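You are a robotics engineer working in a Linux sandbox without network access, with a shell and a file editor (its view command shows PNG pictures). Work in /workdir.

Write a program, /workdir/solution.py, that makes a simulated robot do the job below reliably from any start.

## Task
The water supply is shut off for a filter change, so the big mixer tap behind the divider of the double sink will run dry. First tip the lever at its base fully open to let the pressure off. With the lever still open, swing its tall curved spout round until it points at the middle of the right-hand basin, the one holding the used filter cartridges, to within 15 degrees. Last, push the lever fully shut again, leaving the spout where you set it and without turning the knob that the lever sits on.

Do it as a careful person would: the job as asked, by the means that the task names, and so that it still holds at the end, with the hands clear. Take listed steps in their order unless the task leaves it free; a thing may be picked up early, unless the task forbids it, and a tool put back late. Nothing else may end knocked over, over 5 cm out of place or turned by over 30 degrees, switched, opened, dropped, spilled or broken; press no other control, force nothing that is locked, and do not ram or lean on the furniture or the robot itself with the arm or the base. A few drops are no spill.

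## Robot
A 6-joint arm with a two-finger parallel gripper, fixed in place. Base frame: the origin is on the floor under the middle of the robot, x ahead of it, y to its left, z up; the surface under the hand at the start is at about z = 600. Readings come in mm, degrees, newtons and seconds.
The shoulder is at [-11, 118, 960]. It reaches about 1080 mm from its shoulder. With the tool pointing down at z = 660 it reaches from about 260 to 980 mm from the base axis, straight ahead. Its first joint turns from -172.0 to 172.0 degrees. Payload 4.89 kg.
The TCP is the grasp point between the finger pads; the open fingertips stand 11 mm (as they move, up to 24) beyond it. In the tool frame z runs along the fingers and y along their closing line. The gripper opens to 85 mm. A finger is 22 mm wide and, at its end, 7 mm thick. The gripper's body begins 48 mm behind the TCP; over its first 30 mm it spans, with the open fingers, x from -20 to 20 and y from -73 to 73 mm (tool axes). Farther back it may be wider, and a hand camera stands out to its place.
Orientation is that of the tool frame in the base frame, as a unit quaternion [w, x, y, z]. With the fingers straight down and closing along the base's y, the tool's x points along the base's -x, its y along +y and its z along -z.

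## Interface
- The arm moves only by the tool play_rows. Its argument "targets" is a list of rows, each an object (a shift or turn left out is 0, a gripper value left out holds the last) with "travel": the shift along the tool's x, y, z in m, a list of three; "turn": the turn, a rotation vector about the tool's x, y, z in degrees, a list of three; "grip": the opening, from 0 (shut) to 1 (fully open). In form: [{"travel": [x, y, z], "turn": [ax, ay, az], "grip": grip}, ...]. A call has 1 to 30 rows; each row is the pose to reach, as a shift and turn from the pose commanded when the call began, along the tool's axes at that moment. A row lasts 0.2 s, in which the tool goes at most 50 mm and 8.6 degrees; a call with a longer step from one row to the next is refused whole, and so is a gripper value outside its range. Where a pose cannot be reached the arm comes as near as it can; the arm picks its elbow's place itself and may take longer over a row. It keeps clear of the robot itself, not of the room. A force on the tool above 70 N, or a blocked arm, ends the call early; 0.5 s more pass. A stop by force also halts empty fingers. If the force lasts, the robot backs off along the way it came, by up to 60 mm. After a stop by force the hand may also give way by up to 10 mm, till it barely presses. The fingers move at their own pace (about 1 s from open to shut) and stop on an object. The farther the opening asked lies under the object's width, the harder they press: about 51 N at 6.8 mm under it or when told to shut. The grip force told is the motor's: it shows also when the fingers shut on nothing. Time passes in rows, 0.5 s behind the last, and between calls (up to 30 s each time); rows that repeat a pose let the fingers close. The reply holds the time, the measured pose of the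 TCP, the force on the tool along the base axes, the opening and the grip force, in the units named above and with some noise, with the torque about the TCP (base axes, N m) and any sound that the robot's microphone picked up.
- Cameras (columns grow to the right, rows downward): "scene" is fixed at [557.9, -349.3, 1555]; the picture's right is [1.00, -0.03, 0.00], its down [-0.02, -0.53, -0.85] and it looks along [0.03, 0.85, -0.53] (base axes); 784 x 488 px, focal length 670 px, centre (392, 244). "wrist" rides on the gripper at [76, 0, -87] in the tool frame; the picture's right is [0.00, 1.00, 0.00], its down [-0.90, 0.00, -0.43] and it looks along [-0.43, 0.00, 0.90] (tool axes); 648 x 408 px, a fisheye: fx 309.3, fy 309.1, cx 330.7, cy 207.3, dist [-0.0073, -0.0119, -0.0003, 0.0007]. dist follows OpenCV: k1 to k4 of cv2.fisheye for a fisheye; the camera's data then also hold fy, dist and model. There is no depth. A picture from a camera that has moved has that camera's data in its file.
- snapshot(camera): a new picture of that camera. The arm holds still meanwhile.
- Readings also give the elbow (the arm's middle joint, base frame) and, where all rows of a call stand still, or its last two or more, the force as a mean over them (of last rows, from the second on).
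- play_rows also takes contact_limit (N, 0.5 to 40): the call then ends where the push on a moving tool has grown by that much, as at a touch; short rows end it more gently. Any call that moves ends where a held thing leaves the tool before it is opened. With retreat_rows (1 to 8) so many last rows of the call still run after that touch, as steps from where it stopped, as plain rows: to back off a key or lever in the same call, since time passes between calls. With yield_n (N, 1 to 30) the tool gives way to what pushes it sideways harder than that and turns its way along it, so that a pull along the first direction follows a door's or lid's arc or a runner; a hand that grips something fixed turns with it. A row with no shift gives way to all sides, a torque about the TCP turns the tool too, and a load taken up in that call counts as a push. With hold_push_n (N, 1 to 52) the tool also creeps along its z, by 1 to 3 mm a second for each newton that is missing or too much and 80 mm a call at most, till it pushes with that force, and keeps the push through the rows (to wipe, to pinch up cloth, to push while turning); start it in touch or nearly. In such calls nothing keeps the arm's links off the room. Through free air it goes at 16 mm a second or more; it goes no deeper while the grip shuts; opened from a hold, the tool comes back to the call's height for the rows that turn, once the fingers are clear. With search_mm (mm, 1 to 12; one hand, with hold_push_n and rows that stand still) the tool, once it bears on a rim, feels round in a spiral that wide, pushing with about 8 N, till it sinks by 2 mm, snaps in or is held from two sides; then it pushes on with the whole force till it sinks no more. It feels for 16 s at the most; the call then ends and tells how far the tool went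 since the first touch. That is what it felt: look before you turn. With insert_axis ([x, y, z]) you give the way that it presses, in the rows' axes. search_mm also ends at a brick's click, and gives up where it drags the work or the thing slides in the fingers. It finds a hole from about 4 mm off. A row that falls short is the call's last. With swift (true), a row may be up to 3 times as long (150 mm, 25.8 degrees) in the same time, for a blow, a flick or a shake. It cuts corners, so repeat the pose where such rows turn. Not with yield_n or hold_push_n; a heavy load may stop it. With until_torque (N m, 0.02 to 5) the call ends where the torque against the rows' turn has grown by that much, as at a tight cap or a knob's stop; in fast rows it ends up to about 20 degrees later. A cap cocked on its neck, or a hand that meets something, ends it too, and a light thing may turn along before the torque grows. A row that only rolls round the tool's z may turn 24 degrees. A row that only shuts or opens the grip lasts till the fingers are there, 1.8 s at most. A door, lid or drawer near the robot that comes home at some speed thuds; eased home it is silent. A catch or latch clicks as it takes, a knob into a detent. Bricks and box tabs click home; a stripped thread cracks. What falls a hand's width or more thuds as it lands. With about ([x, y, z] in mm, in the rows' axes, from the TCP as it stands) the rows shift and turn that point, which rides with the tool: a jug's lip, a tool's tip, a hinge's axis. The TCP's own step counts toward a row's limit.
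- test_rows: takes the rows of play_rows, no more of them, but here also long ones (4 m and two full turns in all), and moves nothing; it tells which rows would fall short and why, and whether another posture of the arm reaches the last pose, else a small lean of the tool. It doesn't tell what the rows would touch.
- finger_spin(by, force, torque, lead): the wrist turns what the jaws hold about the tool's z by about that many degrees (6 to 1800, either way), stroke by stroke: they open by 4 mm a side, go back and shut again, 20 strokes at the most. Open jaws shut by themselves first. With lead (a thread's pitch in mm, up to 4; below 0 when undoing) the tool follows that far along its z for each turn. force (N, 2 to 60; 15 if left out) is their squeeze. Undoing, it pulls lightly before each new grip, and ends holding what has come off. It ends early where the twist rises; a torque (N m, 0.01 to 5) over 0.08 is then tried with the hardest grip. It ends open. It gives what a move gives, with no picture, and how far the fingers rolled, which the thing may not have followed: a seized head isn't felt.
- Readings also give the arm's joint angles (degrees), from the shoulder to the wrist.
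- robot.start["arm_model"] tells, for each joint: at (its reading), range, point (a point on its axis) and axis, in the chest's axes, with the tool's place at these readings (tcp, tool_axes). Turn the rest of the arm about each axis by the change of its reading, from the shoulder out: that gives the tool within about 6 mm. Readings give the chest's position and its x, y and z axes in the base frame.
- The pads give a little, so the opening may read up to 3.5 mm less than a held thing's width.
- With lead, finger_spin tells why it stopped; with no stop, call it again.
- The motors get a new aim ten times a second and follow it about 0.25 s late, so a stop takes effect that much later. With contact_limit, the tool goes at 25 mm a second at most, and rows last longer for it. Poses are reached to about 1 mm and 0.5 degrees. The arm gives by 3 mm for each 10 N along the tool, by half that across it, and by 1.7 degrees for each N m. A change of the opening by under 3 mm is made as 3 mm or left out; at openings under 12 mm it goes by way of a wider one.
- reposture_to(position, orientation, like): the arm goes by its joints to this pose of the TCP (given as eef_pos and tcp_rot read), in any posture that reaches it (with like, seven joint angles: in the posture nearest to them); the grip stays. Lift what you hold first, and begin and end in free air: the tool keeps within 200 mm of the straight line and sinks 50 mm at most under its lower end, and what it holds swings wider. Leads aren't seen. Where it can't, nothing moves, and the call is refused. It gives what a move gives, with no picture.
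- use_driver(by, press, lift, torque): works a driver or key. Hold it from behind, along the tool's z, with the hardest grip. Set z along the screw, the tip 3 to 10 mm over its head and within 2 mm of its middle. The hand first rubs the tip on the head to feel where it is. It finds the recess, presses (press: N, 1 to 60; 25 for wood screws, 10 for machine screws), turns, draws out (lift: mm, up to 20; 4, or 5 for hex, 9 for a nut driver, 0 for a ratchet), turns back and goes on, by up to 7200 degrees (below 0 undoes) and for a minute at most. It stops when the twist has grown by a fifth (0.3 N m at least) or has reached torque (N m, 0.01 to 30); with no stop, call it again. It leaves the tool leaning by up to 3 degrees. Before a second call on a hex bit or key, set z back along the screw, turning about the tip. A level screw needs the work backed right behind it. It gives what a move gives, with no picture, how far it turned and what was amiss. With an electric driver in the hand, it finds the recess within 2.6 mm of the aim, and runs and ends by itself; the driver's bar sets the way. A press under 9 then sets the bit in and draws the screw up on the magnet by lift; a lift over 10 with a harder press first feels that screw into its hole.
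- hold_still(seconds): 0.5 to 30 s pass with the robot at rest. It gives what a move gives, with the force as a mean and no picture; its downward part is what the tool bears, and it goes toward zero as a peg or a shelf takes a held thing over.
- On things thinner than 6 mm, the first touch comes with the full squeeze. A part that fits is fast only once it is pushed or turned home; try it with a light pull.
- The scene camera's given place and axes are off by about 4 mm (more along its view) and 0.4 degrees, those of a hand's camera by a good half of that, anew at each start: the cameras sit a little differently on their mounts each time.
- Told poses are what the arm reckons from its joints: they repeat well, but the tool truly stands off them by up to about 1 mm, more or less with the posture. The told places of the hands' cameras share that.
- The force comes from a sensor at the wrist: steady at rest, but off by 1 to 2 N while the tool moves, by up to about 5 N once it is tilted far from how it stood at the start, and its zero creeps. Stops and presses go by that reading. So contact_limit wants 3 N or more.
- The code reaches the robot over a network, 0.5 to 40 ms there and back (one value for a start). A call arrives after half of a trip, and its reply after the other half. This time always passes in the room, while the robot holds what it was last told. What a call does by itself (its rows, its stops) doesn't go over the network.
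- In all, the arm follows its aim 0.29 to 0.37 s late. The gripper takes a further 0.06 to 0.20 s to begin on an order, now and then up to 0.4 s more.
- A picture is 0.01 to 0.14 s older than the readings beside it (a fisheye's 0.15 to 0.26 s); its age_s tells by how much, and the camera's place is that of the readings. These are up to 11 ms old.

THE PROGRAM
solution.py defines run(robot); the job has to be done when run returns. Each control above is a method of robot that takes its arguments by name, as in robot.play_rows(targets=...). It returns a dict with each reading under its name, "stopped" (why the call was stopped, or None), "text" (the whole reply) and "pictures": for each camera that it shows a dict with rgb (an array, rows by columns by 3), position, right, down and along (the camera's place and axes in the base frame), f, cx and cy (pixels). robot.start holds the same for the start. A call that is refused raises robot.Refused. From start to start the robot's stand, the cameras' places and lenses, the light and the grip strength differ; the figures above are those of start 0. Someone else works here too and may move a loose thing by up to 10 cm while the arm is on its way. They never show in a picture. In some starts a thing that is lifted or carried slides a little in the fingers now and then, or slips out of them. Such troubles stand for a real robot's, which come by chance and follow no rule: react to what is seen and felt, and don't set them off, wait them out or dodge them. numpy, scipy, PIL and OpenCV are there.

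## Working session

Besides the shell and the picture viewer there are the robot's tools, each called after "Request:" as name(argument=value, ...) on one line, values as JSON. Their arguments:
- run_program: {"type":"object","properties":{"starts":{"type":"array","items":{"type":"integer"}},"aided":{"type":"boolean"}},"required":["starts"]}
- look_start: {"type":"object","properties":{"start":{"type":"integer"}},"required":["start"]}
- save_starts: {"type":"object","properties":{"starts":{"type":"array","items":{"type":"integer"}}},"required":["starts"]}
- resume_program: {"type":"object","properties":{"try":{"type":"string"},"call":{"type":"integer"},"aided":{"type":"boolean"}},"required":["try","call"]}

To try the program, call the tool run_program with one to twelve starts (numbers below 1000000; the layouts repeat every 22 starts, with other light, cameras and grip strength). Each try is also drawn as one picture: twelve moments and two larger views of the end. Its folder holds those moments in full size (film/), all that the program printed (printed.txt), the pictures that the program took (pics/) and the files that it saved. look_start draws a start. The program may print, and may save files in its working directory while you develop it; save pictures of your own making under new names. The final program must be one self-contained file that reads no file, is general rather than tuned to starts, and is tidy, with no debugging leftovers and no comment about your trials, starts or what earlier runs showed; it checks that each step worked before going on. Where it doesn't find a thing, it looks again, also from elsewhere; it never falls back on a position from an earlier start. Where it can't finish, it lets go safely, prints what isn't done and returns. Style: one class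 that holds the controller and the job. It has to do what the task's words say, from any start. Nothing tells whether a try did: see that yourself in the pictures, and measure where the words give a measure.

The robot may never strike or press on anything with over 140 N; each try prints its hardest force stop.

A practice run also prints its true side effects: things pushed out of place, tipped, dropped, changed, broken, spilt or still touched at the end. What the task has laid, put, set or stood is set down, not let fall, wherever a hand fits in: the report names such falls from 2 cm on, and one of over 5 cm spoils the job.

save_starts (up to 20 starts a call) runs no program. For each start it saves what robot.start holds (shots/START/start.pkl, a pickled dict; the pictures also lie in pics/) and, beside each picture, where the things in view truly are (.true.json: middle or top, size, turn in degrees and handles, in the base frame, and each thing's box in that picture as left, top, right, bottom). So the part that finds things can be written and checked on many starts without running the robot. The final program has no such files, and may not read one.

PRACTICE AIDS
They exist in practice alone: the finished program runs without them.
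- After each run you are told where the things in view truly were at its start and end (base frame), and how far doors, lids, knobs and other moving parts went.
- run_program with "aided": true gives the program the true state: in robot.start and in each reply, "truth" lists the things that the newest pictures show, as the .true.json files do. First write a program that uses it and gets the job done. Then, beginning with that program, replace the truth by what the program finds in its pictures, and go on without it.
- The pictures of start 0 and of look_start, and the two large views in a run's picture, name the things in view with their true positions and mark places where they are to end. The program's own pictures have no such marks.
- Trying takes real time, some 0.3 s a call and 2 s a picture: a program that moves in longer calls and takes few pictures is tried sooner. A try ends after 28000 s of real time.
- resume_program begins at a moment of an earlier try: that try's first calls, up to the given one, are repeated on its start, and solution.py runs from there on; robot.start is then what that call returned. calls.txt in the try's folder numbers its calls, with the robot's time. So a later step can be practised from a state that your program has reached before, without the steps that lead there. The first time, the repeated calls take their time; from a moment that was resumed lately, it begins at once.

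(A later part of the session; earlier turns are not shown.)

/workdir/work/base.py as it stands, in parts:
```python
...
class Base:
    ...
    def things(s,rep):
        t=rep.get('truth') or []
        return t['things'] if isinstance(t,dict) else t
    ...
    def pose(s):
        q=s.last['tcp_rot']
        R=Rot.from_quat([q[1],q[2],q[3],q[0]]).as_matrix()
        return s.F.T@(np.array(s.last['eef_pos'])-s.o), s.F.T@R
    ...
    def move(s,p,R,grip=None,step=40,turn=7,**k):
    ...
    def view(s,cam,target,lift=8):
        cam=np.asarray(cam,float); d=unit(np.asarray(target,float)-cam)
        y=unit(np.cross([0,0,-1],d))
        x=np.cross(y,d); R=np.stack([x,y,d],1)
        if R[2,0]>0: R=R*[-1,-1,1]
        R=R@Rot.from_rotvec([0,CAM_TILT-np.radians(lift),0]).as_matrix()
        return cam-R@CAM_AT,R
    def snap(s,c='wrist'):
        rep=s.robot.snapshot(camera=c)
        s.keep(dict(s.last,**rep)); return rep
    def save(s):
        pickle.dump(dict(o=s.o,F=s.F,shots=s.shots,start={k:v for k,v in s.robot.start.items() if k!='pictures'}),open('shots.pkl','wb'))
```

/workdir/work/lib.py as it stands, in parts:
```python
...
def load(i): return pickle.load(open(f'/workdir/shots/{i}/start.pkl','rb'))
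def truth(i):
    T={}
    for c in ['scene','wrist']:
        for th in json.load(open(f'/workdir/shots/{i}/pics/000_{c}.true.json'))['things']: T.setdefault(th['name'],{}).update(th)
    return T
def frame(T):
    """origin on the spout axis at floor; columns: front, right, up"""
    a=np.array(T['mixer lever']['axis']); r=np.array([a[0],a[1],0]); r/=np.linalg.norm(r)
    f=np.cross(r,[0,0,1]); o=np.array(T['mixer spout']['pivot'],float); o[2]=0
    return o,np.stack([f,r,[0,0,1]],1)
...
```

View /workdir/work/ov.png

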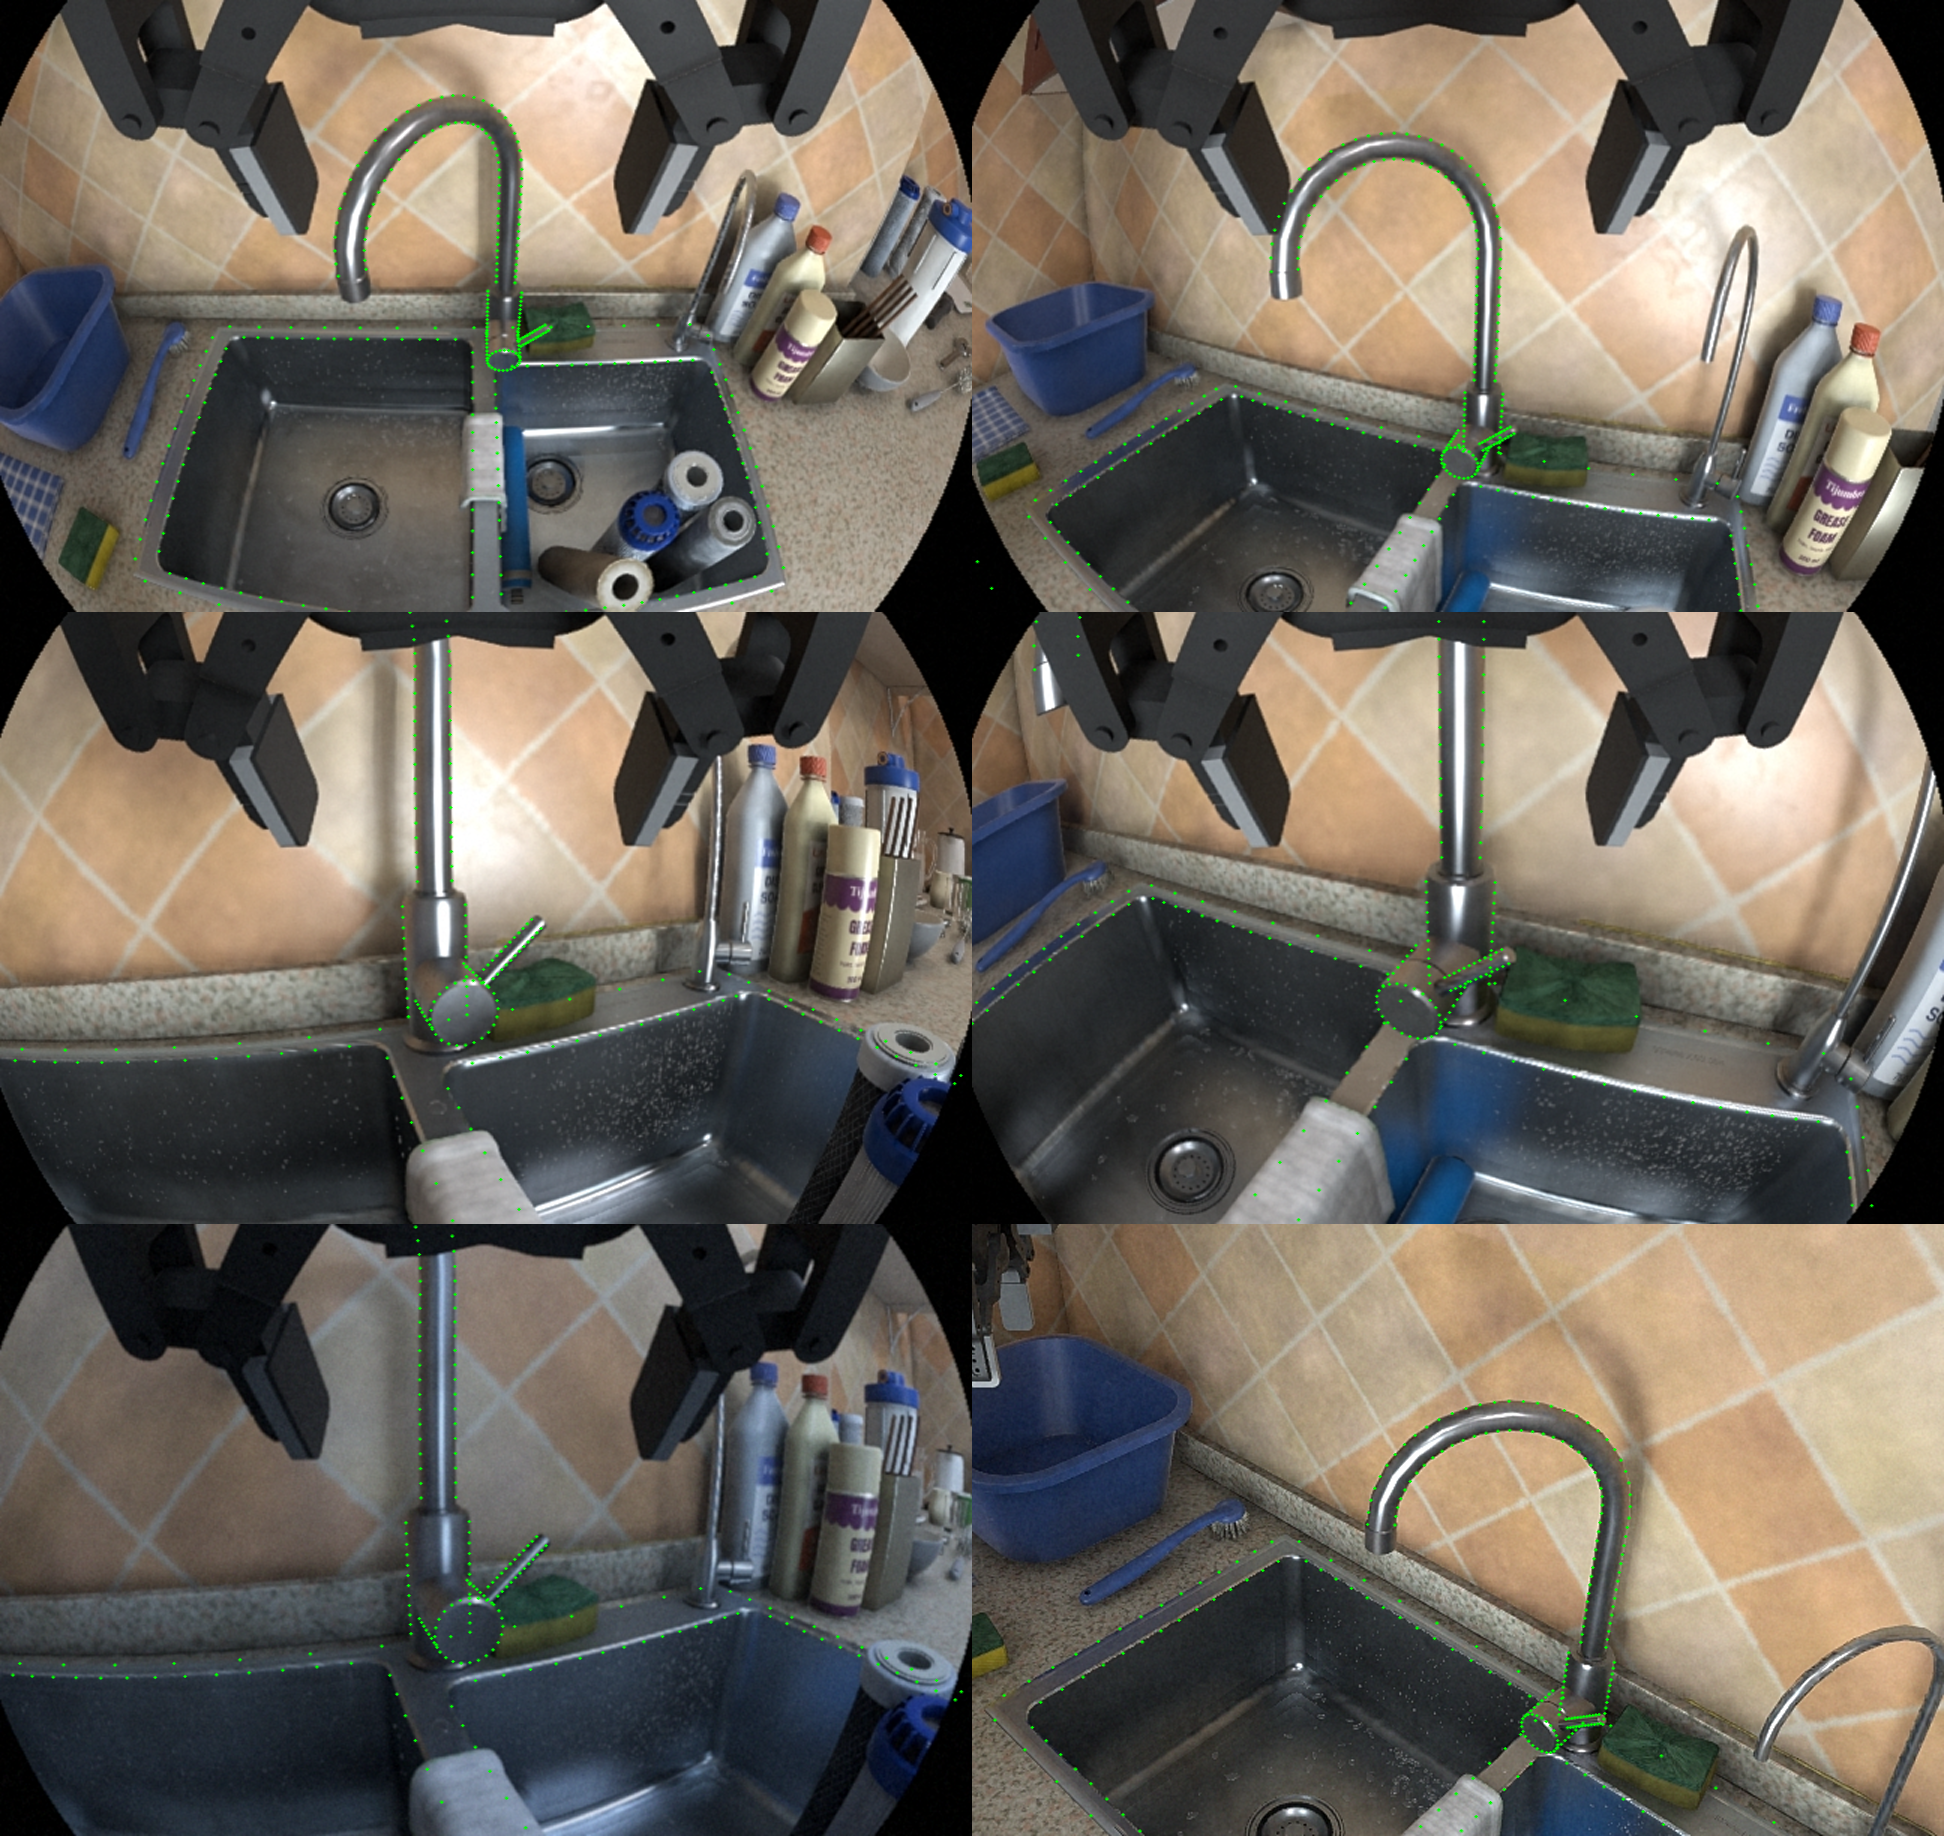

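```bash
cd /workdir/work; cat > kin.py <<'E'
from lib import *
from scipy.optimize import least_squares
def unit(v):
    v=np.asarray(v,float); return v/np.linalg.norm(v)
AM=load(0)['arm_model']; IDX=[0,1,3,4,5,6]
def fk(q):
    R=np.eye(3); t=np.zeros(3); pts=[];axs=[]
    for j,a in zip(IDX,q):
        p=np.array(AM['point'][j])+[0,0,960]; w=unit(AM['axis'][j])
        pts.append(R@p+t); axs.append(R@w)
        Q=Rot.from_rotvec(w*np.radians(a-AM['at'][j])).as_matrix()
        t=R@(p-Q@p)+t; R=R@Q
    return R@(np.array(AM['tcp'])+[0,0,960])+t, R@np.array(AM['tool_axes']).T, np.array(pts),np.array(axs)
def ik(p,R,q0):
    def r(q):
        a,B,_,_=fk(q); return np.r_[a-p,300*Rot.from_matrix(B.T@R).as_rotvec()]
    s=least_squares(r,q0,method='lm',xtol=1e-5); return s.x,np.linalg.norm(s.fun)
def cap(a,b,r,n=8): return np.c_[np.linspace(a,b,n),np.full(n,r)]
def body(q,gap):
    p,R,P,A=fk(q); B={}
    T=lambda v:p+R@np.array(v,float)
    h=gap/2
    B['finger']=np.vstack([cap(T([x,s*(h+4),20-gap*.15]),T([x,s*(h+6),-14-gap*.15]),5) for s in(1,-1) for x in(-6,6)])
    B['link']=np.vstack([cap(T([x,s*(h+16),-20-gap*.15]),T([x,s*(35+h*.62),-55]),11) for s in(1,-1) for x in(-9,9)]+[cap(T([x,s*(35+h*.62),-55]),T([x,s*30,-80]),11) for s in(1,-1) for x in(-9,9)])
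    B['grip']=cap(T([0,0,-85]),T([0,0,-150]),40)
    B['cam']=np.vstack([cap(T([83,0,-100]),T([40,0,-120]),25),cap(T([-50,0,-95]),T([-50,0,-115]),24)])
    B['w3']=cap(T([0,0,-150]),T([0,0,-260]),45)
    B['w2']=np.vstack([cap(P[4],P[4]+(P[4]-P[5]+ (P[5]-P[4])@A[5]*A[5])*0,45),cap(P[4]+A[4]*15,p-242*R[:,2],45)])
    B['w1']=cap(P[4],P[3]+unit(P[3]-P[4])*15,48)
    B['fore']=cap(P[3],P[2]+(P[3]-P[2])@A[2]*A[2],42,14)
    return B
def room(spout,lever=0):
    O={}
    def arch(o,ang,Ra,z0,zend,r):
        e=np.array([np.cos(np.radians(ang)),np.sin(np.radians(ang)),0]); Z=np.array([0,0,1.]); th=np.linspace(0,np.pi,30)[:,None]; o=np.array(o,float)
        return np.vstack([cap(o+Z*790,o+Z*z0,r,30),np.c_[o+e*Ra*(1-np.cos(th))+Z*(z0+Ra*np.sin(th)),np.full(30,r)],cap(o+e*2*Ra+Z*z0,o+e*2*Ra+Z*zend,r)])
    O['spout']=arch([0,0,0],spout,102.5,1061,1040,12.5)
    O['body']=np.vstack([cap([0,0,790],[0,0,890],22),cap([0,-3,846],[60,-3,846],21)])
    O['thin']=arch([0,288,0],-30,65,1010,975,7)
    O['cart']=np.vstack([cap([f,r,800],[f,r,835],36,3) for f,r in[(345,105),(275,155),(225,220),(290,255)]])
    O['bottles']=np.vstack([cap([f,r,800],[f,r,z],40) for f,r,z in[(0,350,1050),(40,395,1010),(100,400,940)]])
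    return O
def clear(q,gap,o,F,spout,skip=()):
    B=body(q,gap); O=room(spout); out={}
    for bn,b in B.items():
        c=(b[:,:3]-o)@F; r=b[:,3]
        D={on:(np.linalg.norm(c[:,None]-x[None,:,:3],axis=2)-r[:,None]-x[None,:,3]).min() for on,x in O.items()}
        D['wall']=(c[:,0]+65-r).min(); D['counter']=(c[:,2]-800-r).min()
        D['cupb']=(np.linalg.norm(np.maximum(np.c_[c[:,0]-165,c[:,1]+265,1355-c[:,2]],0),axis=1)-r).min()
        D['mast']=(np.linalg.norm(b[:,:2]-[-90,-170],axis=1)-r-28).min()
        for on,d in D.items():
            if (bn,on) not in skip: out[bn,on]=d
    return sorted(out.items(),key=lambda x:x[1])
STANDS=[frame(truth(i)) for i in (0,1,2)]
def show(name,p,R,gap,spout,skip=()):
    print(name,np.round(p),'u',(-R[:,2]).round(2),'x',R[:,0].round(2))
    for o,F in STANDS:
        P=o+F@p; a=np.degrees(np.arctan2(P[1],P[0]-60))-12
        q,e=ik(P,F@R,[a,20,90,120,70,-40])
        print('    ',q.round(),round(e),' '.join(f'{a}/{b}:{d:.0f}' for (a,b),d in clear(q,gap,o,F,spout,skip)[:4]))
def direction(az,lean):
    az,lean=np.radians([az,lean]); return np.array([np.sin(lean)*np.cos(az),np.sin(lean)*np.sin(az),np.cos(lean)])
PV=np.array([60.3,-2.8,846]); EL=np.radians(42); D0=np.array([0,np.cos(EL),np.sin(EL)]); H=np.cross(D0,[1,0,0])
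def tip(a): return Rot.from_rotvec(H*np.radians(a)).as_matrix()
def grasp(u,t,pt,side,deep=12):
    z=-u; y=unit(np.cross(u,t)); x=np.cross(y,z)
    if x@side<0: x,y=-x,-y
    return pt-deep*z,np.stack([x,y,z],1)
if __name__=='__main__':
    for name,az,lean,sp,side in [('open',20,25,-42,[1,1,0]),('open',45,20,-42,[1,1,0]),('open',20,25,-42,[-1,-1,0]),('close',-25,30,35,[1,1,0]),('close',-25,30,35,[-1,-1,0]),('close',-30,25,35,[-1,-1,0])]:
        p,R=grasp(direction(az,lean),D0,PV+56*D0,np.array(side))
        print('== y.h',(R[:,1]@H).round(2))
        for a in (0,28): show(f'{name} {az} {lean} {a}',PV+tip(a)@(p-PV),tip(a)@R,35,sp)
E
python3 kin.py
```

```text
== y.h 0.57
open 20 25 0 [ 65.  41. 894.] u [0.4  0.14 0.91] x [-0.4   0.91  0.03]
     [   5.   38.   83.  134.   69. -151.] 0 finger/body:23 link/spout:33 finger/spout:33 link/body:37
     [   6.   31.   96.  140.   69. -151.] 0 finger/body:23 link/spout:33 finger/spout:33 link/body:37
     [ -90.   44.   73.  128.   68. -157.] 0 finger/body:23 link/spout:33 finger/spout:33 link/body:37
open 20 25 28 [ 95.  33. 888.] u [ 0.69 -0.06  0.73] x [-0.03  0.99  0.1 ]
     [   3.   36.  104.  177.   66. -127.] 0 finger/body:28 finger/spout:57 finger/counter:57 link/body:58
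     [   4.   30.  116.  183.   66. -127.] 0 finger/body:28 finger/spout:57 finger/counter:57 link/body:58
     [ -92.   40.   96.  171.   62. -133.] 0 finger/body:28 finger/spout:57 finger/counter:57 link/body:58
== y.h 0.41
open 45 20 0 [ 63.  42. 895.] u [0.24 0.24 0.94] x [-0.33  0.93 -0.15]
     [   6.   42.   71.  116.   70. -147.] 0 finger/body:23 link/spout:27 link/body:32 finger/spout:32
     [   7.   34.   86.  122.   70. -146.] 0 finger/body:23 link/spout:27 link/body:32 finger/spout:32
     [ -89.   48.   60.  108.   70. -152.] 0 finger/body:23 link/spout:27 link/body:32 finger/spout:32
open 45 20 28 [ 94.  35. 889.] u [0.59 0.09 0.8 ] x [-0.02  1.   -0.1 ]
     [   2.   35.   98.  158.   62. -125.] 0 finger/body:29 finger/spout:56 finger/counter:59 link/body:60
     [   3.   28.  111.  164.   62. -125.] 0 finger/body:29 finger/spout:56 finger/counter:59 link/body:60
     [ -93.   39.   89.  151.   60. -131.] 0 finger/body:29 finger/spout:56 finger/counter:59 link/body:60
== y.h -0.57
open 20 25 0 [ 65.  41. 894.] u [0.4  0.14 0.91] x [ 0.4  -0.91 -0.03]
     [  5.  38.  83. 134.  69.  29.] 0 finger/body:23 link/spout:33 finger/spout:33 link/body:37
     [  6.  31.  96. 140.  69.  29.] 0 finger/body:23 link/spout:33 finger/spout:33 link/body:37
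     [-90.  44.  73. 128.  68.  23.] 0 finger/body:23 link/spout:33 finger/spout:33 link/body:37
open 20 25 28 [ 95.  33. 888.] u [ 0.69 -0.06  0.73] x [ 0.03 -0.99 -0.1 ]
     [  3.  36. 104. 177.  66.  53.] 0 finger/body:28 finger/spout:57 finger/counter:57 link/body:58
     [  4.  30. 116. 183.  66.  53.] 0 finger/body:28 finger/spout:57 finger/counter:57 link/body:58
     [-92.  40.  96. 171.  62.  47.] 0 finger/body:28 finger/spout:57 finger/counter:57 link/body:58
== y.h 0.5
close -25 30 0 [ 66.  36. 894.] u [ 0.45 -0.21  0.87] x [-0.21  0.92  0.33]
     [  11.   37.   93.  159.   85. -140.] 0 finger/body:23 link/spout:28 link/body:29 finger/spout:32
     [  12.   30.  105.  164.   86. -139.] 0 finger/body:23 link/spout:28 link/body:29 finger/spout:32
     [ -85.   40.   85.  155.   83. -145.] 0 finger/body:23 link/spout:28 link/body:29 finger/spout:32
close -25 30 28 [ 94.  29. 887.] u [ 0.6  -0.41  0.69] x [0.24 0.91 0.33]
     [  12.   38.  105.  190.   91. -116.] 0 finger/body:28 cam/spout:40 link/body:49 finger/spout:56
     [  14.   32.  117.  195.   92. -115.] 0 finger/body:28 cam/spout:40 link/body:49 finger/spout:56
     [ -85.   41.   99.  186.   86. -121.] 0 finger/body:28 cam/spout:40 link/body:49 finger/spout:56
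== y.h -0.5
close -25 30 0 [ 66.  36. 894.] u [ 0.45 -0.21  0.87] x [ 0.21 -0.92 -0.33]
     [ 11.  37.  93. 159.  85.  40.] 0 finger/body:23 link/spout:28 link/body:29 finger/spout:32
     [ 12.  30. 105. 164.  86.  41.] 0 finger/body:23 link/spout:28 link/body:29 finger/spout:32
     [-85.  40.  85. 155.  83.  35.] 0 finger/body:23 link/spout:28 link/body:29 finger/spout:32
close -25 30 28 [ 94.  29. 887.] u [ 0.6  -0.41  0.69] x [-0.24 -0.91 -0.33]
     [ 12.  38. 105. 190.  91.  64.] 0 finger/body:28 link/body:49 finger/spout:56 finger/counter:56
     [ 14.  32. 117. 195.  92.  65.] 0 finger/body:28 link/body:49 finger/spout:56 finger/counter:56
     [-85.  41.  99. 186.  86.  59.] 0 finger/body:28 link/body:49 finger/spout:56 finger/counter:56
== y.h -0.41
close -30 25 0 [ 65.  36. 894.] u [ 0.37 -0.21  0.91] x [ 0.18 -0.94 -0.29]
     [ 12.  37.  89. 151.  89.  43.] 0 link/spout:21 finger/body:23 link/body:25 finger/spout:32
     [ 13.  30. 101. 156.  89.  45.] 0 link/spout:21 finger/body:23 link/body:25 finger/spout:32
     [-84.  41.  81. 147.  86.  38.] 0 link/spout:21 finger/body:23 link/body:25 finger/spout:32
close -30 25 28 [ 93.  29. 888.] u [ 0.53 -0.38  0.76] x [-0.26 -0.92 -0.28]
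     [ 12.  36. 103. 180.  92.  66.] 0 finger/body:28 link/body:50 link/spout:55 finger/spout:56
     [ 14.  30. 114. 186.  93.  68.] 0 finger/body:28 link/body:50 link/spout:55 finger/spout:56
     [-84.  39.  97. 177.  87.  61.] 0 finger/body:28 link/body:50 link/spout:55 finger/spout:56
```

```bash
cd /workdir/work; python3 - <<'E'
from kin import *
from base import Base
for lean,th in [(45,50),(40,50)]:
  for az in (-42,-20,0,20,35,45):
    e=direction(az,90); Z=np.array([0,0,1.]); t=np.radians(th)
    pt=e*102.5*(1+np.sin(t))+Z*(1061+102.5*np.cos(t)); tg=e*np.cos(t)-Z*np.sin(t)
    p,R=grasp(direction(az,lean),tg,pt,e,-0)
    show(f'spout {az} {lean}',p,R,60,az,skip=[('finger','spout')])
    if az in(-42,35): show(f'spout back {az} {lean}',p-R[:,2]*60,R,60,az)
b=Base.__new__(Base)
for cam,t in [((430,-40,1300),(120,-40,900)),((400,0,1250),(150,0,880)),((300,-20,970),(50,10,880)),((290,-60,970),(50,10,880)),((250,-150,960),(50,10,880)),((260,-140,940),(50,10,880)),((280,70,980),(50,10,880))]:
  for sp in (-42,35):
    p,R=b.view(cam,t,0); show(f'view {cam} {sp}',p,R,85,sp)
E
```

```text
spout -42 45 [ 135. -121. 1127.] u [ 0.53 -0.47  0.71] x [ 0.53 -0.47 -0.71]
     [ 27.   9. 103. 155. 107.  17.] 0 link/spout:31 grip/spout:32 cam/spout:62 w3/cupb:71
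     [ 31.   2. 111. 154. 109.  21.] 0 link/spout:31 grip/spout:32 cam/spout:62 w3/cupb:71
     [-72.  11. 101. 156. 101.  11.] 0 link/spout:31 grip/spout:32 cam/spout:62 w3/cupb:71
spout back -42 45 [ 166. -150. 1169.] u [ 0.53 -0.47  0.71] x [ 0.53 -0.47 -0.71]
     [ 29.   3. 103. 148. 108.  19.] 0 finger/spout:42 w3/cupb:71 link/spout:76 grip/cupb:81
     [ 34.  -4. 110. 147. 111.  23.] 0 finger/spout:42 w3/cupb:71 link/spout:76 grip/cupb:81
     [-71.   4. 102. 151. 101.  12.] 0 finger/spout:42 w3/cupb:71 link/spout:76 grip/cupb:81
spout -20 45 [ 170.  -62. 1127.] u [ 0.66 -0.24  0.71] x [ 0.66 -0.24 -0.71]
     [ 11.   3. 110. 158.  80. -10.] 0 link/spout:31 grip/spout:32 cam/spout:62 w3/spout:92
     [ 13.  -5. 119. 158.  81.  -9.] 0 link/spout:31 grip/spout:32 cam/spout:62 w3/spout:92
     [-87.   7. 105. 155.  74. -16.] 0 link/spout:31 grip/spout:32 cam/spout:62 w3/spout:92
spout 0 45 [ 181.    0. 1127.] u [0.71 0.   0.71] x [ 0.71  0.   -0.71]
     [ -2.   6. 106. 146.  59. -37.] 0 link/spout:31 grip/spout:32 cam/spout:62 w3/spout:92
     [ -2.  -4. 115. 145.  59. -37.] 0 link/spout:31 grip/spout:32 cam/spout:62 w3/spout:92
     [-98.  11.  98. 140.  56. -43.] 0 link/spout:31 grip/spout:32 fore/mast:62 cam/spout:62
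spout 20 45 [ 170.   62. 1127.] u [0.66 0.24 0.71] x [ 0.66  0.24 -0.71]
     [ -8.  14.  91. 121.  47. -67.] 0 link/spout:31 grip/spout:32 cam/spout:62 w3/spout:92
     [-10.   5. 102. 121.  47. -69.] 0 link/spout:31 grip/spout:32 cam/spout:62 w3/spout:92
     [-103.   22.   80.  113.   46.  -73.] 0 link/spout:31 grip/spout:32 fore/mast:46 cam/spout:62
spout 35 45 [ 148.  104. 1127.] u [0.58 0.41 0.71] x [ 0.58  0.41 -0.71]
     [-10.  25.  72.  97.  45. -89.] 0 link/spout:31 grip/spout:32 cam/spout:62 w3/spout:92
     [-11.  15.  85. 100.  45. -91.] 0 link/spout:31 grip/spout:32 cam/spout:62 w3/spout:92
     [-104.   34.   57.   88.   45.  -95.] 0 link/spout:31 grip/spout:32 fore/mast:49 cam/spout:62
spout back 35 45 [ 183.  128. 1169.] u [0.58 0.41 0.71] x [ 0.58  0.41 -0.71]
     [-13.  23.  67.  87.  45. -95.] 0 finger/spout:42 link/spout:76 grip/spout:92 cam/spout:121
     [-15.  13.  80.  89.  45. -97.] 0 finger/spout:42 link/spout:76 grip/spout:92 cam/spout:121
     [-107.   34.   50.   77.   45. -100.] 0 fore/mast:36 finger/spout:42 link/spout:76 grip/spout:92
spout 45 45 [ 128.  128. 1127.] u [0.5  0.5  0.71] x [ 0.5   0.5  -0.71]
     [  -9.   34.   55.   80.   46. -103.] 0 link/spout:31 grip/spout:32 cam/spout:62 link/thin:82
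     [ -10.   23.   72.   85.   46. -104.] 0 link/spout:31 grip/spout:32 cam/spout:62 link/thin:82
     [-103.   47.   34.   68.   46. -108.] 0 link/spout:31 grip/spout:32 cam/spout:62 link/thin:82
spout -42 40 [ 135. -121. 1127.] u [ 0.48 -0.43  0.77] x [ 0.57 -0.51 -0.64]
     [ 26.   9. 100. 147. 105.  18.] 0 link/spout:30 grip/spout:32 w3/cupb:58 w2/cupb:58
     [ 30.   2. 108. 146. 107.  21.] 0 link/spout:30 grip/spout:32 w3/cupb:58 w2/cupb:58
     [-72.  11.  98. 148.  99.  11.] 0 link/spout:30 grip/spout:32 w3/cupb:58 w2/cupb:58
spout back -42 40 [ 163. -147. 1173.] u [ 0.48 -0.43  0.77] x [ 0.57 -0.51 -0.64]
     [ 28.   3.  99. 140. 106.  20.] 0 finger/spout:41 w3/cupb:58 w2/cupb:70 grip/cupb:71
     [ 32.  -4. 106. 139. 108.  23.] 0 finger/spout:41 w3/cupb:58 w2/cupb:70 grip/cupb:71
     [-71.   5.  98. 142. 100.  12.] 0 finger/spout:41 w3/cupb:58 w2/cupb:70 grip/cupb:71
spout -20 40 [ 170.  -62. 1127.] u [ 0.6  -0.22  0.77] x [ 0.72 -0.26 -0.64]
     [ 11.   4. 106. 149.  81. -10.] 0 link/spout:30 grip/spout:32 cam/spout:60 w3/spout:92
     [ 13.  -5. 115. 149.  83.  -9.] 0 link/spout:30 grip/spout:32 cam/spout:60 w3/spout:92
     [-87.   8. 102. 147.  76. -17.] 0 link/spout:30 grip/spout:32 cam/spout:60 w3/spout:92
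spout 0 40 [ 181.    0. 1127.] u [0.64 0.   0.77] x [ 0.77  0.   -0.64]
     [ -1.   6. 102. 138.  63. -38.] 0 link/spout:30 grip/spout:32 cam/spout:60 w3/spout:92
     [ -1.  -4. 112. 139.  63. -38.] 0 link/spout:30 grip/spout:32 cam/spout:60 w3/spout:92
     [-97.  12.  94. 134.  60. -44.] 0 link/spout:30 grip/spout:32 cam/spout:60 fore/mast:67
spout 20 40 [ 170.   62. 1127.] u [0.6  0.22 0.77] x [ 0.72  0.26 -0.64]
     [ -7.  15.  88. 117.  52. -67.] 0 link/spout:30 grip/spout:32 cam/spout:60 w3/spout:92
     [ -8.   5.  99. 118.  52. -68.] 0 link/spout:30 grip/spout:32 cam/spout:60 w3/spout:92
     [-102.   22.   77.  110.   51.  -73.] 0 link/spout:30 grip/spout:32 fore/mast:50 cam/spout:60
spout 35 40 [ 148.  104. 1127.] u [0.53 0.37 0.77] x [ 0.63  0.44 -0.64]
     [ -8.  25.  70.  97.  50. -88.] 0 link/spout:30 grip/spout:32 cam/spout:60 w3/spout:92
     [ -9.  15.  83.  99.  50. -89.] 0 link/spout:30 grip/spout:32 cam/spout:60 w3/spout:92
     [-102.   34.   55.   87.   50.  -93.] 0 link/spout:30 grip/spout:32 fore/mast:54 cam/spout:60
spout back 35 40 [ 180.  126. 1173.] u [0.53 0.37 0.77] x [ 0.63  0.44 -0.64]
     [-12.  24.  64.  87.  50. -92.] 0 finger/spout:41 link/spout:76 grip/spout:92 cam/spout:119
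     [-13.  13.  78.  89.  50. -94.] 0 finger/spout:41 link/spout:76 grip/spout:92 cam/spout:119
     [-105.   34.   48.   77.   50.  -97.] 0 finger/spout:41 fore/mast:43 link/spout:76 grip/spout:92
spout 45 40 [ 128.  128. 1127.] u [0.45 0.45 0.77] x [ 0.54  0.54 -0.64]
     [  -8.   34.   54.   81.   50. -100.] 0 link/spout:30 grip/spout:32 cam/spout:60 link/thin:84
     [  -9.   23.   70.   86.   51. -102.] 0 link/spout:30 grip/spout:32 cam/spout:60 link/thin:84
     [-102.   47.   32.   69.   51. -105.] 0 link/spout:30 grip/spout:32 cam/spout:60 link/thin:84
view (430, -40, 1300) -42 [ 337.  -40. 1231.] u [ 0.21 -0.    0.98] x [ 0.98  0.   -0.21]
     [ -2.  -7.  86.  88.  81. -46.] 0 fore/mast:135 finger/spout:204 link/spout:221 link/cupb:238
     [ -2. -16.  94.  86.  81. -46.] 0 fore/mast:114 finger/spout:204 link/spout:221 link/cupb:238
     [-99.  -0.  80.  87.  80. -53.] 0 fore/mast:60 w1/mast:149 finger/spout:204 link/spout:221
view (430, -40, 1300) 35 [ 337.  -40. 1231.] u [ 0.21 -0.    0.98] x [ 0.98  0.   -0.21]
     [ -2.  -7.  86.  88.  81. -46.] 0 fore/mast:135 finger/spout:211 link/spout:223 link/cupb:238
     [ -2. -16.  94.  86.  81. -46.] 0 fore/mast:114 finger/spout:211 link/spout:223 link/cupb:238
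     [-99.  -0.  80.  87.  80. -53.] 0 fore/mast:60 w1/mast:149 finger/spout:211 link/spout:223
view (400, 0, 1250) -42 [ 312.    0. 1175.] u [ 0.15 -0.    0.99] x [ 0.99  0.   -0.15]
     [ -2.   0.  87.  93.  84. -46.] 0 fore/mast:163 finger/spout:173 link/spout:178 cam/spout:194
     [ -2.  -9.  96.  92.  84. -46.] 0 fore/mast:126 finger/spout:173 link/spout:178 cam/spout:194
     [-98.   7.  80.  92.  83. -52.] 0 fore/mast:64 finger/spout:173 link/spout:178 cam/spout:194
view (400, 0, 1250) 35 [ 312.    0. 1175.] u [ 0.15 -0.    0.99] x [ 0.99  0.   -0.15]
     [ -2.   0.  87.  93.  84. -46.] 0 finger/spout:153 link/spout:162 fore/mast:163 cam/spout:180
     [ -2.  -9.  96.  92.  84. -46.] 0 fore/mast:126 finger/spout:153 link/spout:162 cam/spout:180
     [-98.   7.  80.  92.  83. -52.] 0 fore/mast:64 finger/spout:153 link/spout:162 cam/spout:180
view (300, -20, 970) -42 [186.  -6. 962.] u [ 0.7  -0.08  0.71] x [ 0.7  -0.08 -0.71]
     [  0.  18. 120. 176.  64. -29.] 0 link/spout:70 finger/spout:89 grip/spout:103 cam/spout:106
     [  0.  11. 131. 179.  64. -29.] 0 link/spout:70 finger/spout:89 grip/spout:103 cam/spout:106
     [-97.  22. 113. 170.  60. -35.] 0 fore/mast:67 link/spout:70 finger/spout:89 grip/spout:103
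view (300, -20, 970) 35 [186.  -6. 962.] u [ 0.7  -0.08  0.71] x [ 0.7  -0.08 -0.71]
     [  0.  18. 120. 176.  64. -29.] 0 link/spout:69 finger/spout:85 cam/spout:100 grip/spout:101
     [  0.  11. 131. 179.  64. -29.] 0 link/spout:69 finger/spout:85 cam/spout:100 grip/spout:101
     [-97.  22. 113. 170.  60. -35.] 0 fore/mast:67 link/spout:69 finger/spout:85 cam/spout:100
view (290, -60, 970) -42 [179. -28. 962.] u [ 0.68 -0.2   0.71] x [ 0.68 -0.2  -0.7 ]
     [  6.  18. 121. 182.  74. -17.] 0 link/spout:43 finger/spout:68 grip/spout:74 cam/spout:79
     [  7.  11. 132. 185.  75. -16.] 0 link/spout:43 finger/spout:68 grip/spout:74 cam/spout:79
     [-92.  22. 115. 177.  69. -23.] 0 link/spout:43 finger/spout:68 grip/spout:74 cam/spout:79
view (290, -60, 970) 35 [179. -28. 962.] u [ 0.68 -0.2   0.71] x [ 0.68 -0.2  -0.7 ]
     [  6.  18. 121. 182.  74. -17.] 0 link/spout:91 finger/spout:105 cam/spout:123 grip/spout:125
     [  7.  11. 132. 185.  75. -16.] 0 link/spout:91 finger/spout:105 cam/spout:123 grip/spout:125
     [-92.  22. 115. 177.  69. -23.] 0 fore/mast:81 link/spout:91 finger/spout:105 cam/spout:123
view (250, -150, 960) -42 [160. -78. 957.] u [ 0.57 -0.46  0.68] x [ 0.53 -0.42 -0.73]
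     [ 20.  22. 119. 188. 100.  10.] 0 link/spout:10 grip/spout:13 cam/spout:15 w3/spout:36
     [ 24.  16. 128. 190. 103.  12.] 0 link/spout:10 grip/spout:13 cam/spout:15 w3/spout:36
     [-79.  24. 116. 187.  94.   3.] 0 link/spout:10 grip/spout:13 cam/spout:15 w3/spout:36
view (250, -150, 960) 35 [160. -78. 957.] u [ 0.57 -0.46  0.68] x [ 0.53 -0.42 -0.73]
     [ 20.  22. 119. 188. 100.  10.] 0 cam/counter:139 finger/body:139 finger/counter:142 finger/spout:147
     [ 24.  16. 128. 190. 103.  12.] 0 cam/counter:139 finger/body:139 finger/counter:142 finger/spout:147
     [-79.  24. 116. 187.  94.   3.] 0 fore/mast:121 cam/counter:139 finger/body:139 finger/counter:142
view (260, -140, 940) -42 [166. -73. 945.] u [ 0.64 -0.45  0.62] x [ 0.51 -0.36 -0.78]
     [ 18.  24. 123. 198.  97.   6.] 0 cam/spout:26 link/spout:29 grip/spout:31 w3/spout:52
     [ 22.  19. 132. 202. 100.   8.] 0 cam/spout:26 link/spout:29 grip/spout:31 w3/spout:52
     [-81.  26. 119. 197.  90.  -0.] 0 cam/spout:26 link/spout:29 grip/spout:31 w3/spout:52
view (260, -140, 940) 35 [166. -73. 945.] u [ 0.64 -0.45  0.62] x [ 0.51 -0.36 -0.78]
     [ 18.  24. 123. 198.  97.   6.] 0 cam/counter:118 finger/counter:131 finger/body:134 link/counter:148
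     [ 22.  19. 132. 202. 100.   8.] 0 cam/counter:118 finger/counter:131 finger/body:134 link/counter:148
     [-81.  26. 119. 197.  90.  -0.] 0 cam/counter:118 fore/mast:118 finger/counter:131 finger/body:134
view (280, 70, 980) -42 [169.  41. 966.] u [0.64 0.17 0.75] x [ 0.72  0.19 -0.67]
     [ -6.  22. 106. 149.  53. -58.] 0 cam/cart:101 link/thin:116 link/spout:117 finger/thin:131
     [ -6.  14. 118. 152.  53. -59.] 0 cam/cart:101 link/thin:116 link/spout:117 finger/thin:131
     [-101.   27.   97.  141.   51.  -64.] 0 fore/mast:53 cam/cart:101 link/thin:116 link/spout:117
view (280, 70, 980) 35 [169.  41. 966.] u [0.64 0.17 0.75] x [ 0.72  0.19 -0.67]
     [ -6.  22. 106. 149.  53. -58.] 0 link/spout:9 grip/spout:32 cam/spout:38 finger/spout:39
     [ -6.  14. 118. 152.  53. -59.] 0 link/spout:9 grip/spout:32 cam/spout:38 finger/spout:39
     [-101.   27.   97.  141.   51.  -64.] 0 link/spout:9 grip/spout:32 cam/spout:38 finger/spout:39
```

```bash
cd /workdir/work; cat > exp2.py <<'E'

def direction(az,lean):
    az,lean=np.radians([az,lean]); return np.array([np.sin(lean)*np.cos(az),np.sin(lean)*np.sin(az),np.cos(lean)])
PV=np.array([60.3,-2.8,846]); EL=np.radians(42); D0=np.array([0,np.cos(EL),np.sin(EL)]); H=np.cross(D0,[1,0,0]); Z=np.array([0,0,1.])
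def rot(ax,a): return Rot.from_rotvec(ax*np.radians(a)).as_matrix()
def grasp(u,t,pt,side,deep):
    z=-u; y=unit(np.cross(u,t)); x=np.cross(y,z)
    if x@side<0: x,y=-x,-y
    return pt-deep*z,np.stack([x,y,z],1)
class X(Base):
    def tr(s,rep): return {t['name'][6:]:t.get('now') for t in s.things(rep) if t['name'].startswith('mixer')}
    def step(s,a,b,**k):
        (p0,R0),(p,R)=a,b
        row={'travel':(R0.T@(p-p0)/1000).tolist(),'turn':Rot.from_matrix(R0.T@R).as_rotvec(degrees=True).tolist()}
        s.last=s.robot.play_rows(targets=[row],**k); return s.last
    def grip(s,g):
        s.last=s.robot.play_rows(targets=[{'grip':g}]); print('grip',g,s.last['finger_gap'],s.last['grasp_force'],(s.F.T@s.last['wrist_force']).round(1),s.last['clock'],s.tr(s.last))
    def turn(s,pv,ax,pt,angles,limit):
        p,R=s.pose(); F0=s.F0; cur=(p,R)
        for a in angles:
            Q=rot(ax,a); nxt=(pv+Q@(p-pv),Q@R); rep=s.step(cur,nxt); cur=nxt
            pm,Rm=s.pose(); t=unit(np.cross(ax,Q@(pt-pv))); rad=np.cross(t,ax); F=s.F.T@rep['wrist_force']-F0; B=np.stack([t,rad,ax])
            print(f'{a:5.1f} F',(B@F).round(1),'T',(B@s.F.T@rep['torque']).round(2),'dp',(B@(pm-nxt[0])).round(1),'dR',(B@Rot.from_matrix(Rm@nxt[1].T).as_rotvec(degrees=True)).round(1),rep['finger_gap'],rep['stopped'],s.tr(rep),rep['text'].split('chest axes')[1].split('\n')[1:],rep['text'].split('clock')[0])
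            if rep['stopped'] or abs(F@t)>limit: break
    def lever(s,az,lean,a0,angles):
        p,R=grasp(direction(az,lean),D0,PV+56*D0,np.array([0,-1,0]),10)
        Q=rot(H,a0); p,R=PV+Q@(p-PV),Q@R
        s.move([210,0,990],R,grip=.42); s.move(p-55*R[:,2],R); s.move(p,R,step=10,contact_limit=6); s.snap(); s.snap('scene')
        s.F0=s.F.T@s.last['wrist_force']; s.grip(0)
        s.turn(PV,H,PV+56*Q@D0,angles,35); s.snap('scene')
        s.grip(.42); p,R=s.pose(); s.move(p-55*R[:,2],R,step=15); s.move([210,0,990],R,grip=1)
    def looks(s,cams):
        for c in cams:
            s.move(*s.view(c,(50,10,880),0)); print(s.tr(s.snap()))
def run(robot):
    s=X(robot)
    p,R=s.pose()
    s.move([max(p[0],330),p[1],max(p[2],1230)],R)
    s.move(*s.view((420,-20,1270),(150,-20,880),0)); s.snap()
    s.move(*s.view((400,-20,1080),(60,0,940),0)); s.snap()
    s.looks([(300,-70,970),(280,70,980)])
    s.lever(20,25,0,list(range(1,34)))
    s.looks([(280,70,980),(300,-70,970)])
    s.move(*s.view((400,-20,1080),(60,0,940),0)); s.snap()
    az=-42.2;e=direction(az,90); t=np.radians(50)
    pt=e*102.5*(1+np.sin(t))+Z*(1061+102.5*np.cos(t)); tg=e*np.cos(t)-Z*np.sin(t)
    p,R=grasp(direction(az,47),tg,pt,e,0)
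    s.move(p-80*R[:,2],R,grip=.75); s.move(p,R,step=10,contact_limit=6); s.snap()
    s.F0=s.F.T@s.last['wrist_force']; s.grip(0)
    s.turn(np.zeros(3),Z,pt,[.5,1,2,3]+list(range(7,78,5)),35)
    s.grip(.75); p,R=s.pose(); s.move(p-70*R[:,2],R,step=15,grip=1)
    s.move(*s.view((400,-20,1080),(60,0,940),0)); print(s.tr(s.snap()))
    s.looks([(300,-10,970),(260,-140,950)])
    s.lever(-25,30,28,[-a for a in range(1,34)])
    s.looks([(260,-140,950),(300,-10,970)])
    s.move(*s.view((400,-20,1080),(60,0,940),0)); print(s.tr(s.snap()))
    s.save()
E
cat base.py exp2.py > ../solution.py
```

```text
(no output)
```

Request:
run_program(starts=[0], aided=true)

```text
start 0: the program ran to its end; ended at 144 s after 138 calls; force stops 0; side effects: none; picture: runs/004_start0/film.png
truly, at the start (base frame, mm): mixer lever middle [781.0, 303.0, 876.0], turned to 0.0 degrees (shut 0.0, open 28.0); mixer spout middle [718.0, 363.0, 1089.0], turned to 0.0 degrees (shut 0.0, open 80.0)
truly, at the end (base frame, mm): mixer lever middle [781.0, 303.0, 876.0], turned to 0.0 degrees (shut 0.0, open 28.0); mixer spout middle [786.0, 284.0, 1089.0], turned to 76.8 degrees (shut 0.0, open 80.0); mixer heat knob middle [756.0, 326.0, 846.0], turned to 0.2 degrees (shut 0.0, open 96.0); dish cloth middle [662.0, 254.0, 745.0], its own corners [[595.0, 239.0, 755.0], [678.0, 317.0, 754.0], [710.0, 286.0, 657.0], [636.0, 201.0, 657.0]], 25% lying open; used sediment cartridge middle [641.0, 76.0, 729.0], turned -44.0 degrees; used granular carbon cartridge middle [702.0, 60.0, 726.0], turned -45.0 degrees; old scouring sponge middle [867.0, 320.0, 811.0]; used carbon block cartridge middle [772.0, 44.0, 725.0], turned -35.0 degrees; used sediment cartridge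 middle [748.0, -20.0, 727.0], turned -45.0 degrees
truly, parts that move: mixer lever turns from 0 (shut) to 28 (open) degrees: 0 at the start, 0 to 28 on the way, 0 at the end; mixer spout turns from 0 (shut) to 80 (open) degrees: 0 at the start, 0 to 76.8 on the way, 76.8 at the end; mixer heat knob turns from 0 (shut) to 96 (open) degrees: -0 at the start, -0 to 0.5 on the way, 0.2 at the end; drinking tap lever turns from 0 (shut) to 90 (open) degrees: 0 at the start, 0 to 0 on the way, 0 at the end
 knob': -0.0} [] 
-23.0 F [ 1.4 -1.2 -3.9] T [-0.02  0.01 -0.04] dp [0.1 0.  0.2] dR [ 0.1 -0.2  0.1] 9.8 None {'lever': 5.2, 'spout': 76.8, 'heat knob': -0.0} [] 
-24.0 F [-0.2 -0.5 -3.6] T [-0.36 -0.07  0.01] dp [0.4 0.  0.2] dR [ 0.  -0.1  0.4] 9.8 None {'lever': 4.4, 'spout': 76.8, 'heat knob': 0.0} [] 
-25.0 F [-0.2 -1.6 -2.4] T [-0.19  0.19  0.09] dp [-0.1  0.1  0.3] dR [-0.  -0.1 -0.1] 9.8 None {'lever': 3.0, 'spout': 76.8, 'heat knob': 0.0} [] 
-26.0 F [ 0.7 -1.3 -3.1] T [-0.07  0.04 -0.03] dp [ 0.3 -0.   0.3] dR [-0.  -0.2  0.2] 9.8 None {'lever': 2.2, 'spout': 76.8, 'heat knob': -0.0} [] 
-27.0 F [ 0.1  0.2 -3.3] T [-0.44 -0.11  0.  ] dp [0.4 0.  0. ] dR [-0.  -0.3  0.2] 9.8 None {'lever': 1.2, 'spout': 76.8, 'heat knob': 0.0} [] 
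-28.0 F [ 0.2 -1.  -3. ] T [-0.35 -0.02 -0.01] dp [0.2 0.  0.3] dR [ 0.  -0.1  0.3] 9.8 None {'lever': 0.2, 'spout': 76.8, 'heat knob': 0.0} [] 
-29.0 F [ 5.5 -3.4 -5. ] T [-0.04 -0.01  0.32] dp [1.  0.  0.2] dR [-0.1 -0.4  0.9] 9.8 None {'lever': -0.0, 'spout': 76.8, 'heat knob': -0.0} [] 
-30.0 F [ 8.  -2.2 -5.9] T [-0.19 -0.17  0.72] dp [ 2.  -0.   0.2] dR [ 0.  -0.3  1.3] 10.1 None {'lever': -0.0, 'spout': 76.8, 'heat knob': -0.0} [] 
-31.0 F [11.6 -1.7 -7.1] T [-0.35 -0.23  0.84] dp [ 2.8 -0.1  0.3] dR [-0.4 -0.8  1.8] 10.1 None {'lever': -0.0, 'spout': 76.8, 'heat knob': -0.0} [] 
-32.0 F [13.1 -2.9 -6.8] T [-0.37 -0.17  1.08] dp [ 3.8 -0.1  0.2] dR [-0.3 -0.7  1.9] 10.5 None {'lever': -0.0, 'spout': 76.8, 'heat knob': -0.0} [] 
-33.0 F [18.  -4.2 -7.1] T [-0.37 -0.21  1.07] dp [4.7 0.  0.3] dR [-0.7 -1.   1.8] 10.9 None {'lever': -0.0, 'spout': 76.8, 'heat knob': -0.0} [] 
grip 0.42 35.5 0.1 [-0.6  0.7  0.3] 135.0 {'lever': 0.0, 'spout': 76.8, 'heat knob': 0.2}
move [ 87.6  26.7 941.5] err [-4.8  0.8 -2.1] 0.0 None [10.5, 30.9, 0.0, 92.7, 150.8, 84.7, 38.5] F [-0.8  0.7  0.2] []
move [210.   0. 990.] err [-1.   0.2  0.5] 0.28 None [4.9, 11.8, 0.0, 111.5, 149.9, 82.0, 33.5] F [-1.5  0.6  1. ] []
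move [166.  -72.9 951.1] err [ 0.4 -0.3 -0.3] 0.3 None [18.5, 22.7, 0.0, 121.8, 193.4, 97.1, 6.1] F [-0.7  1.1  1.1] []
{'lever': 0.0, 'spout': 76.8, 'heat knob': 0.2}
move [ 1.851e+02 -8.000e-01  9.619e+02] err [-0.4  0.5  0.4] 0.43 None [-1.0, 18.5, 0.0, 119.3, 174.9, 62.2, -32.1] F [-0.6 -0.1 -0.2] []
{'lever': 0.0, 'spout': 76.8, 'heat knob': 0.2}
move [ 285.4  -13.3 1066.7] err [ 0.2  0.1 -0.1] 0.56 None [-9.8, -5.3, 0.0, 123.5, 147.3, 58.1, -42.9] F [-1.1 -0.2 -0.2] []
{'lever': 0.0, 'spout': 76.8, 'heat knob': 0.2}
```

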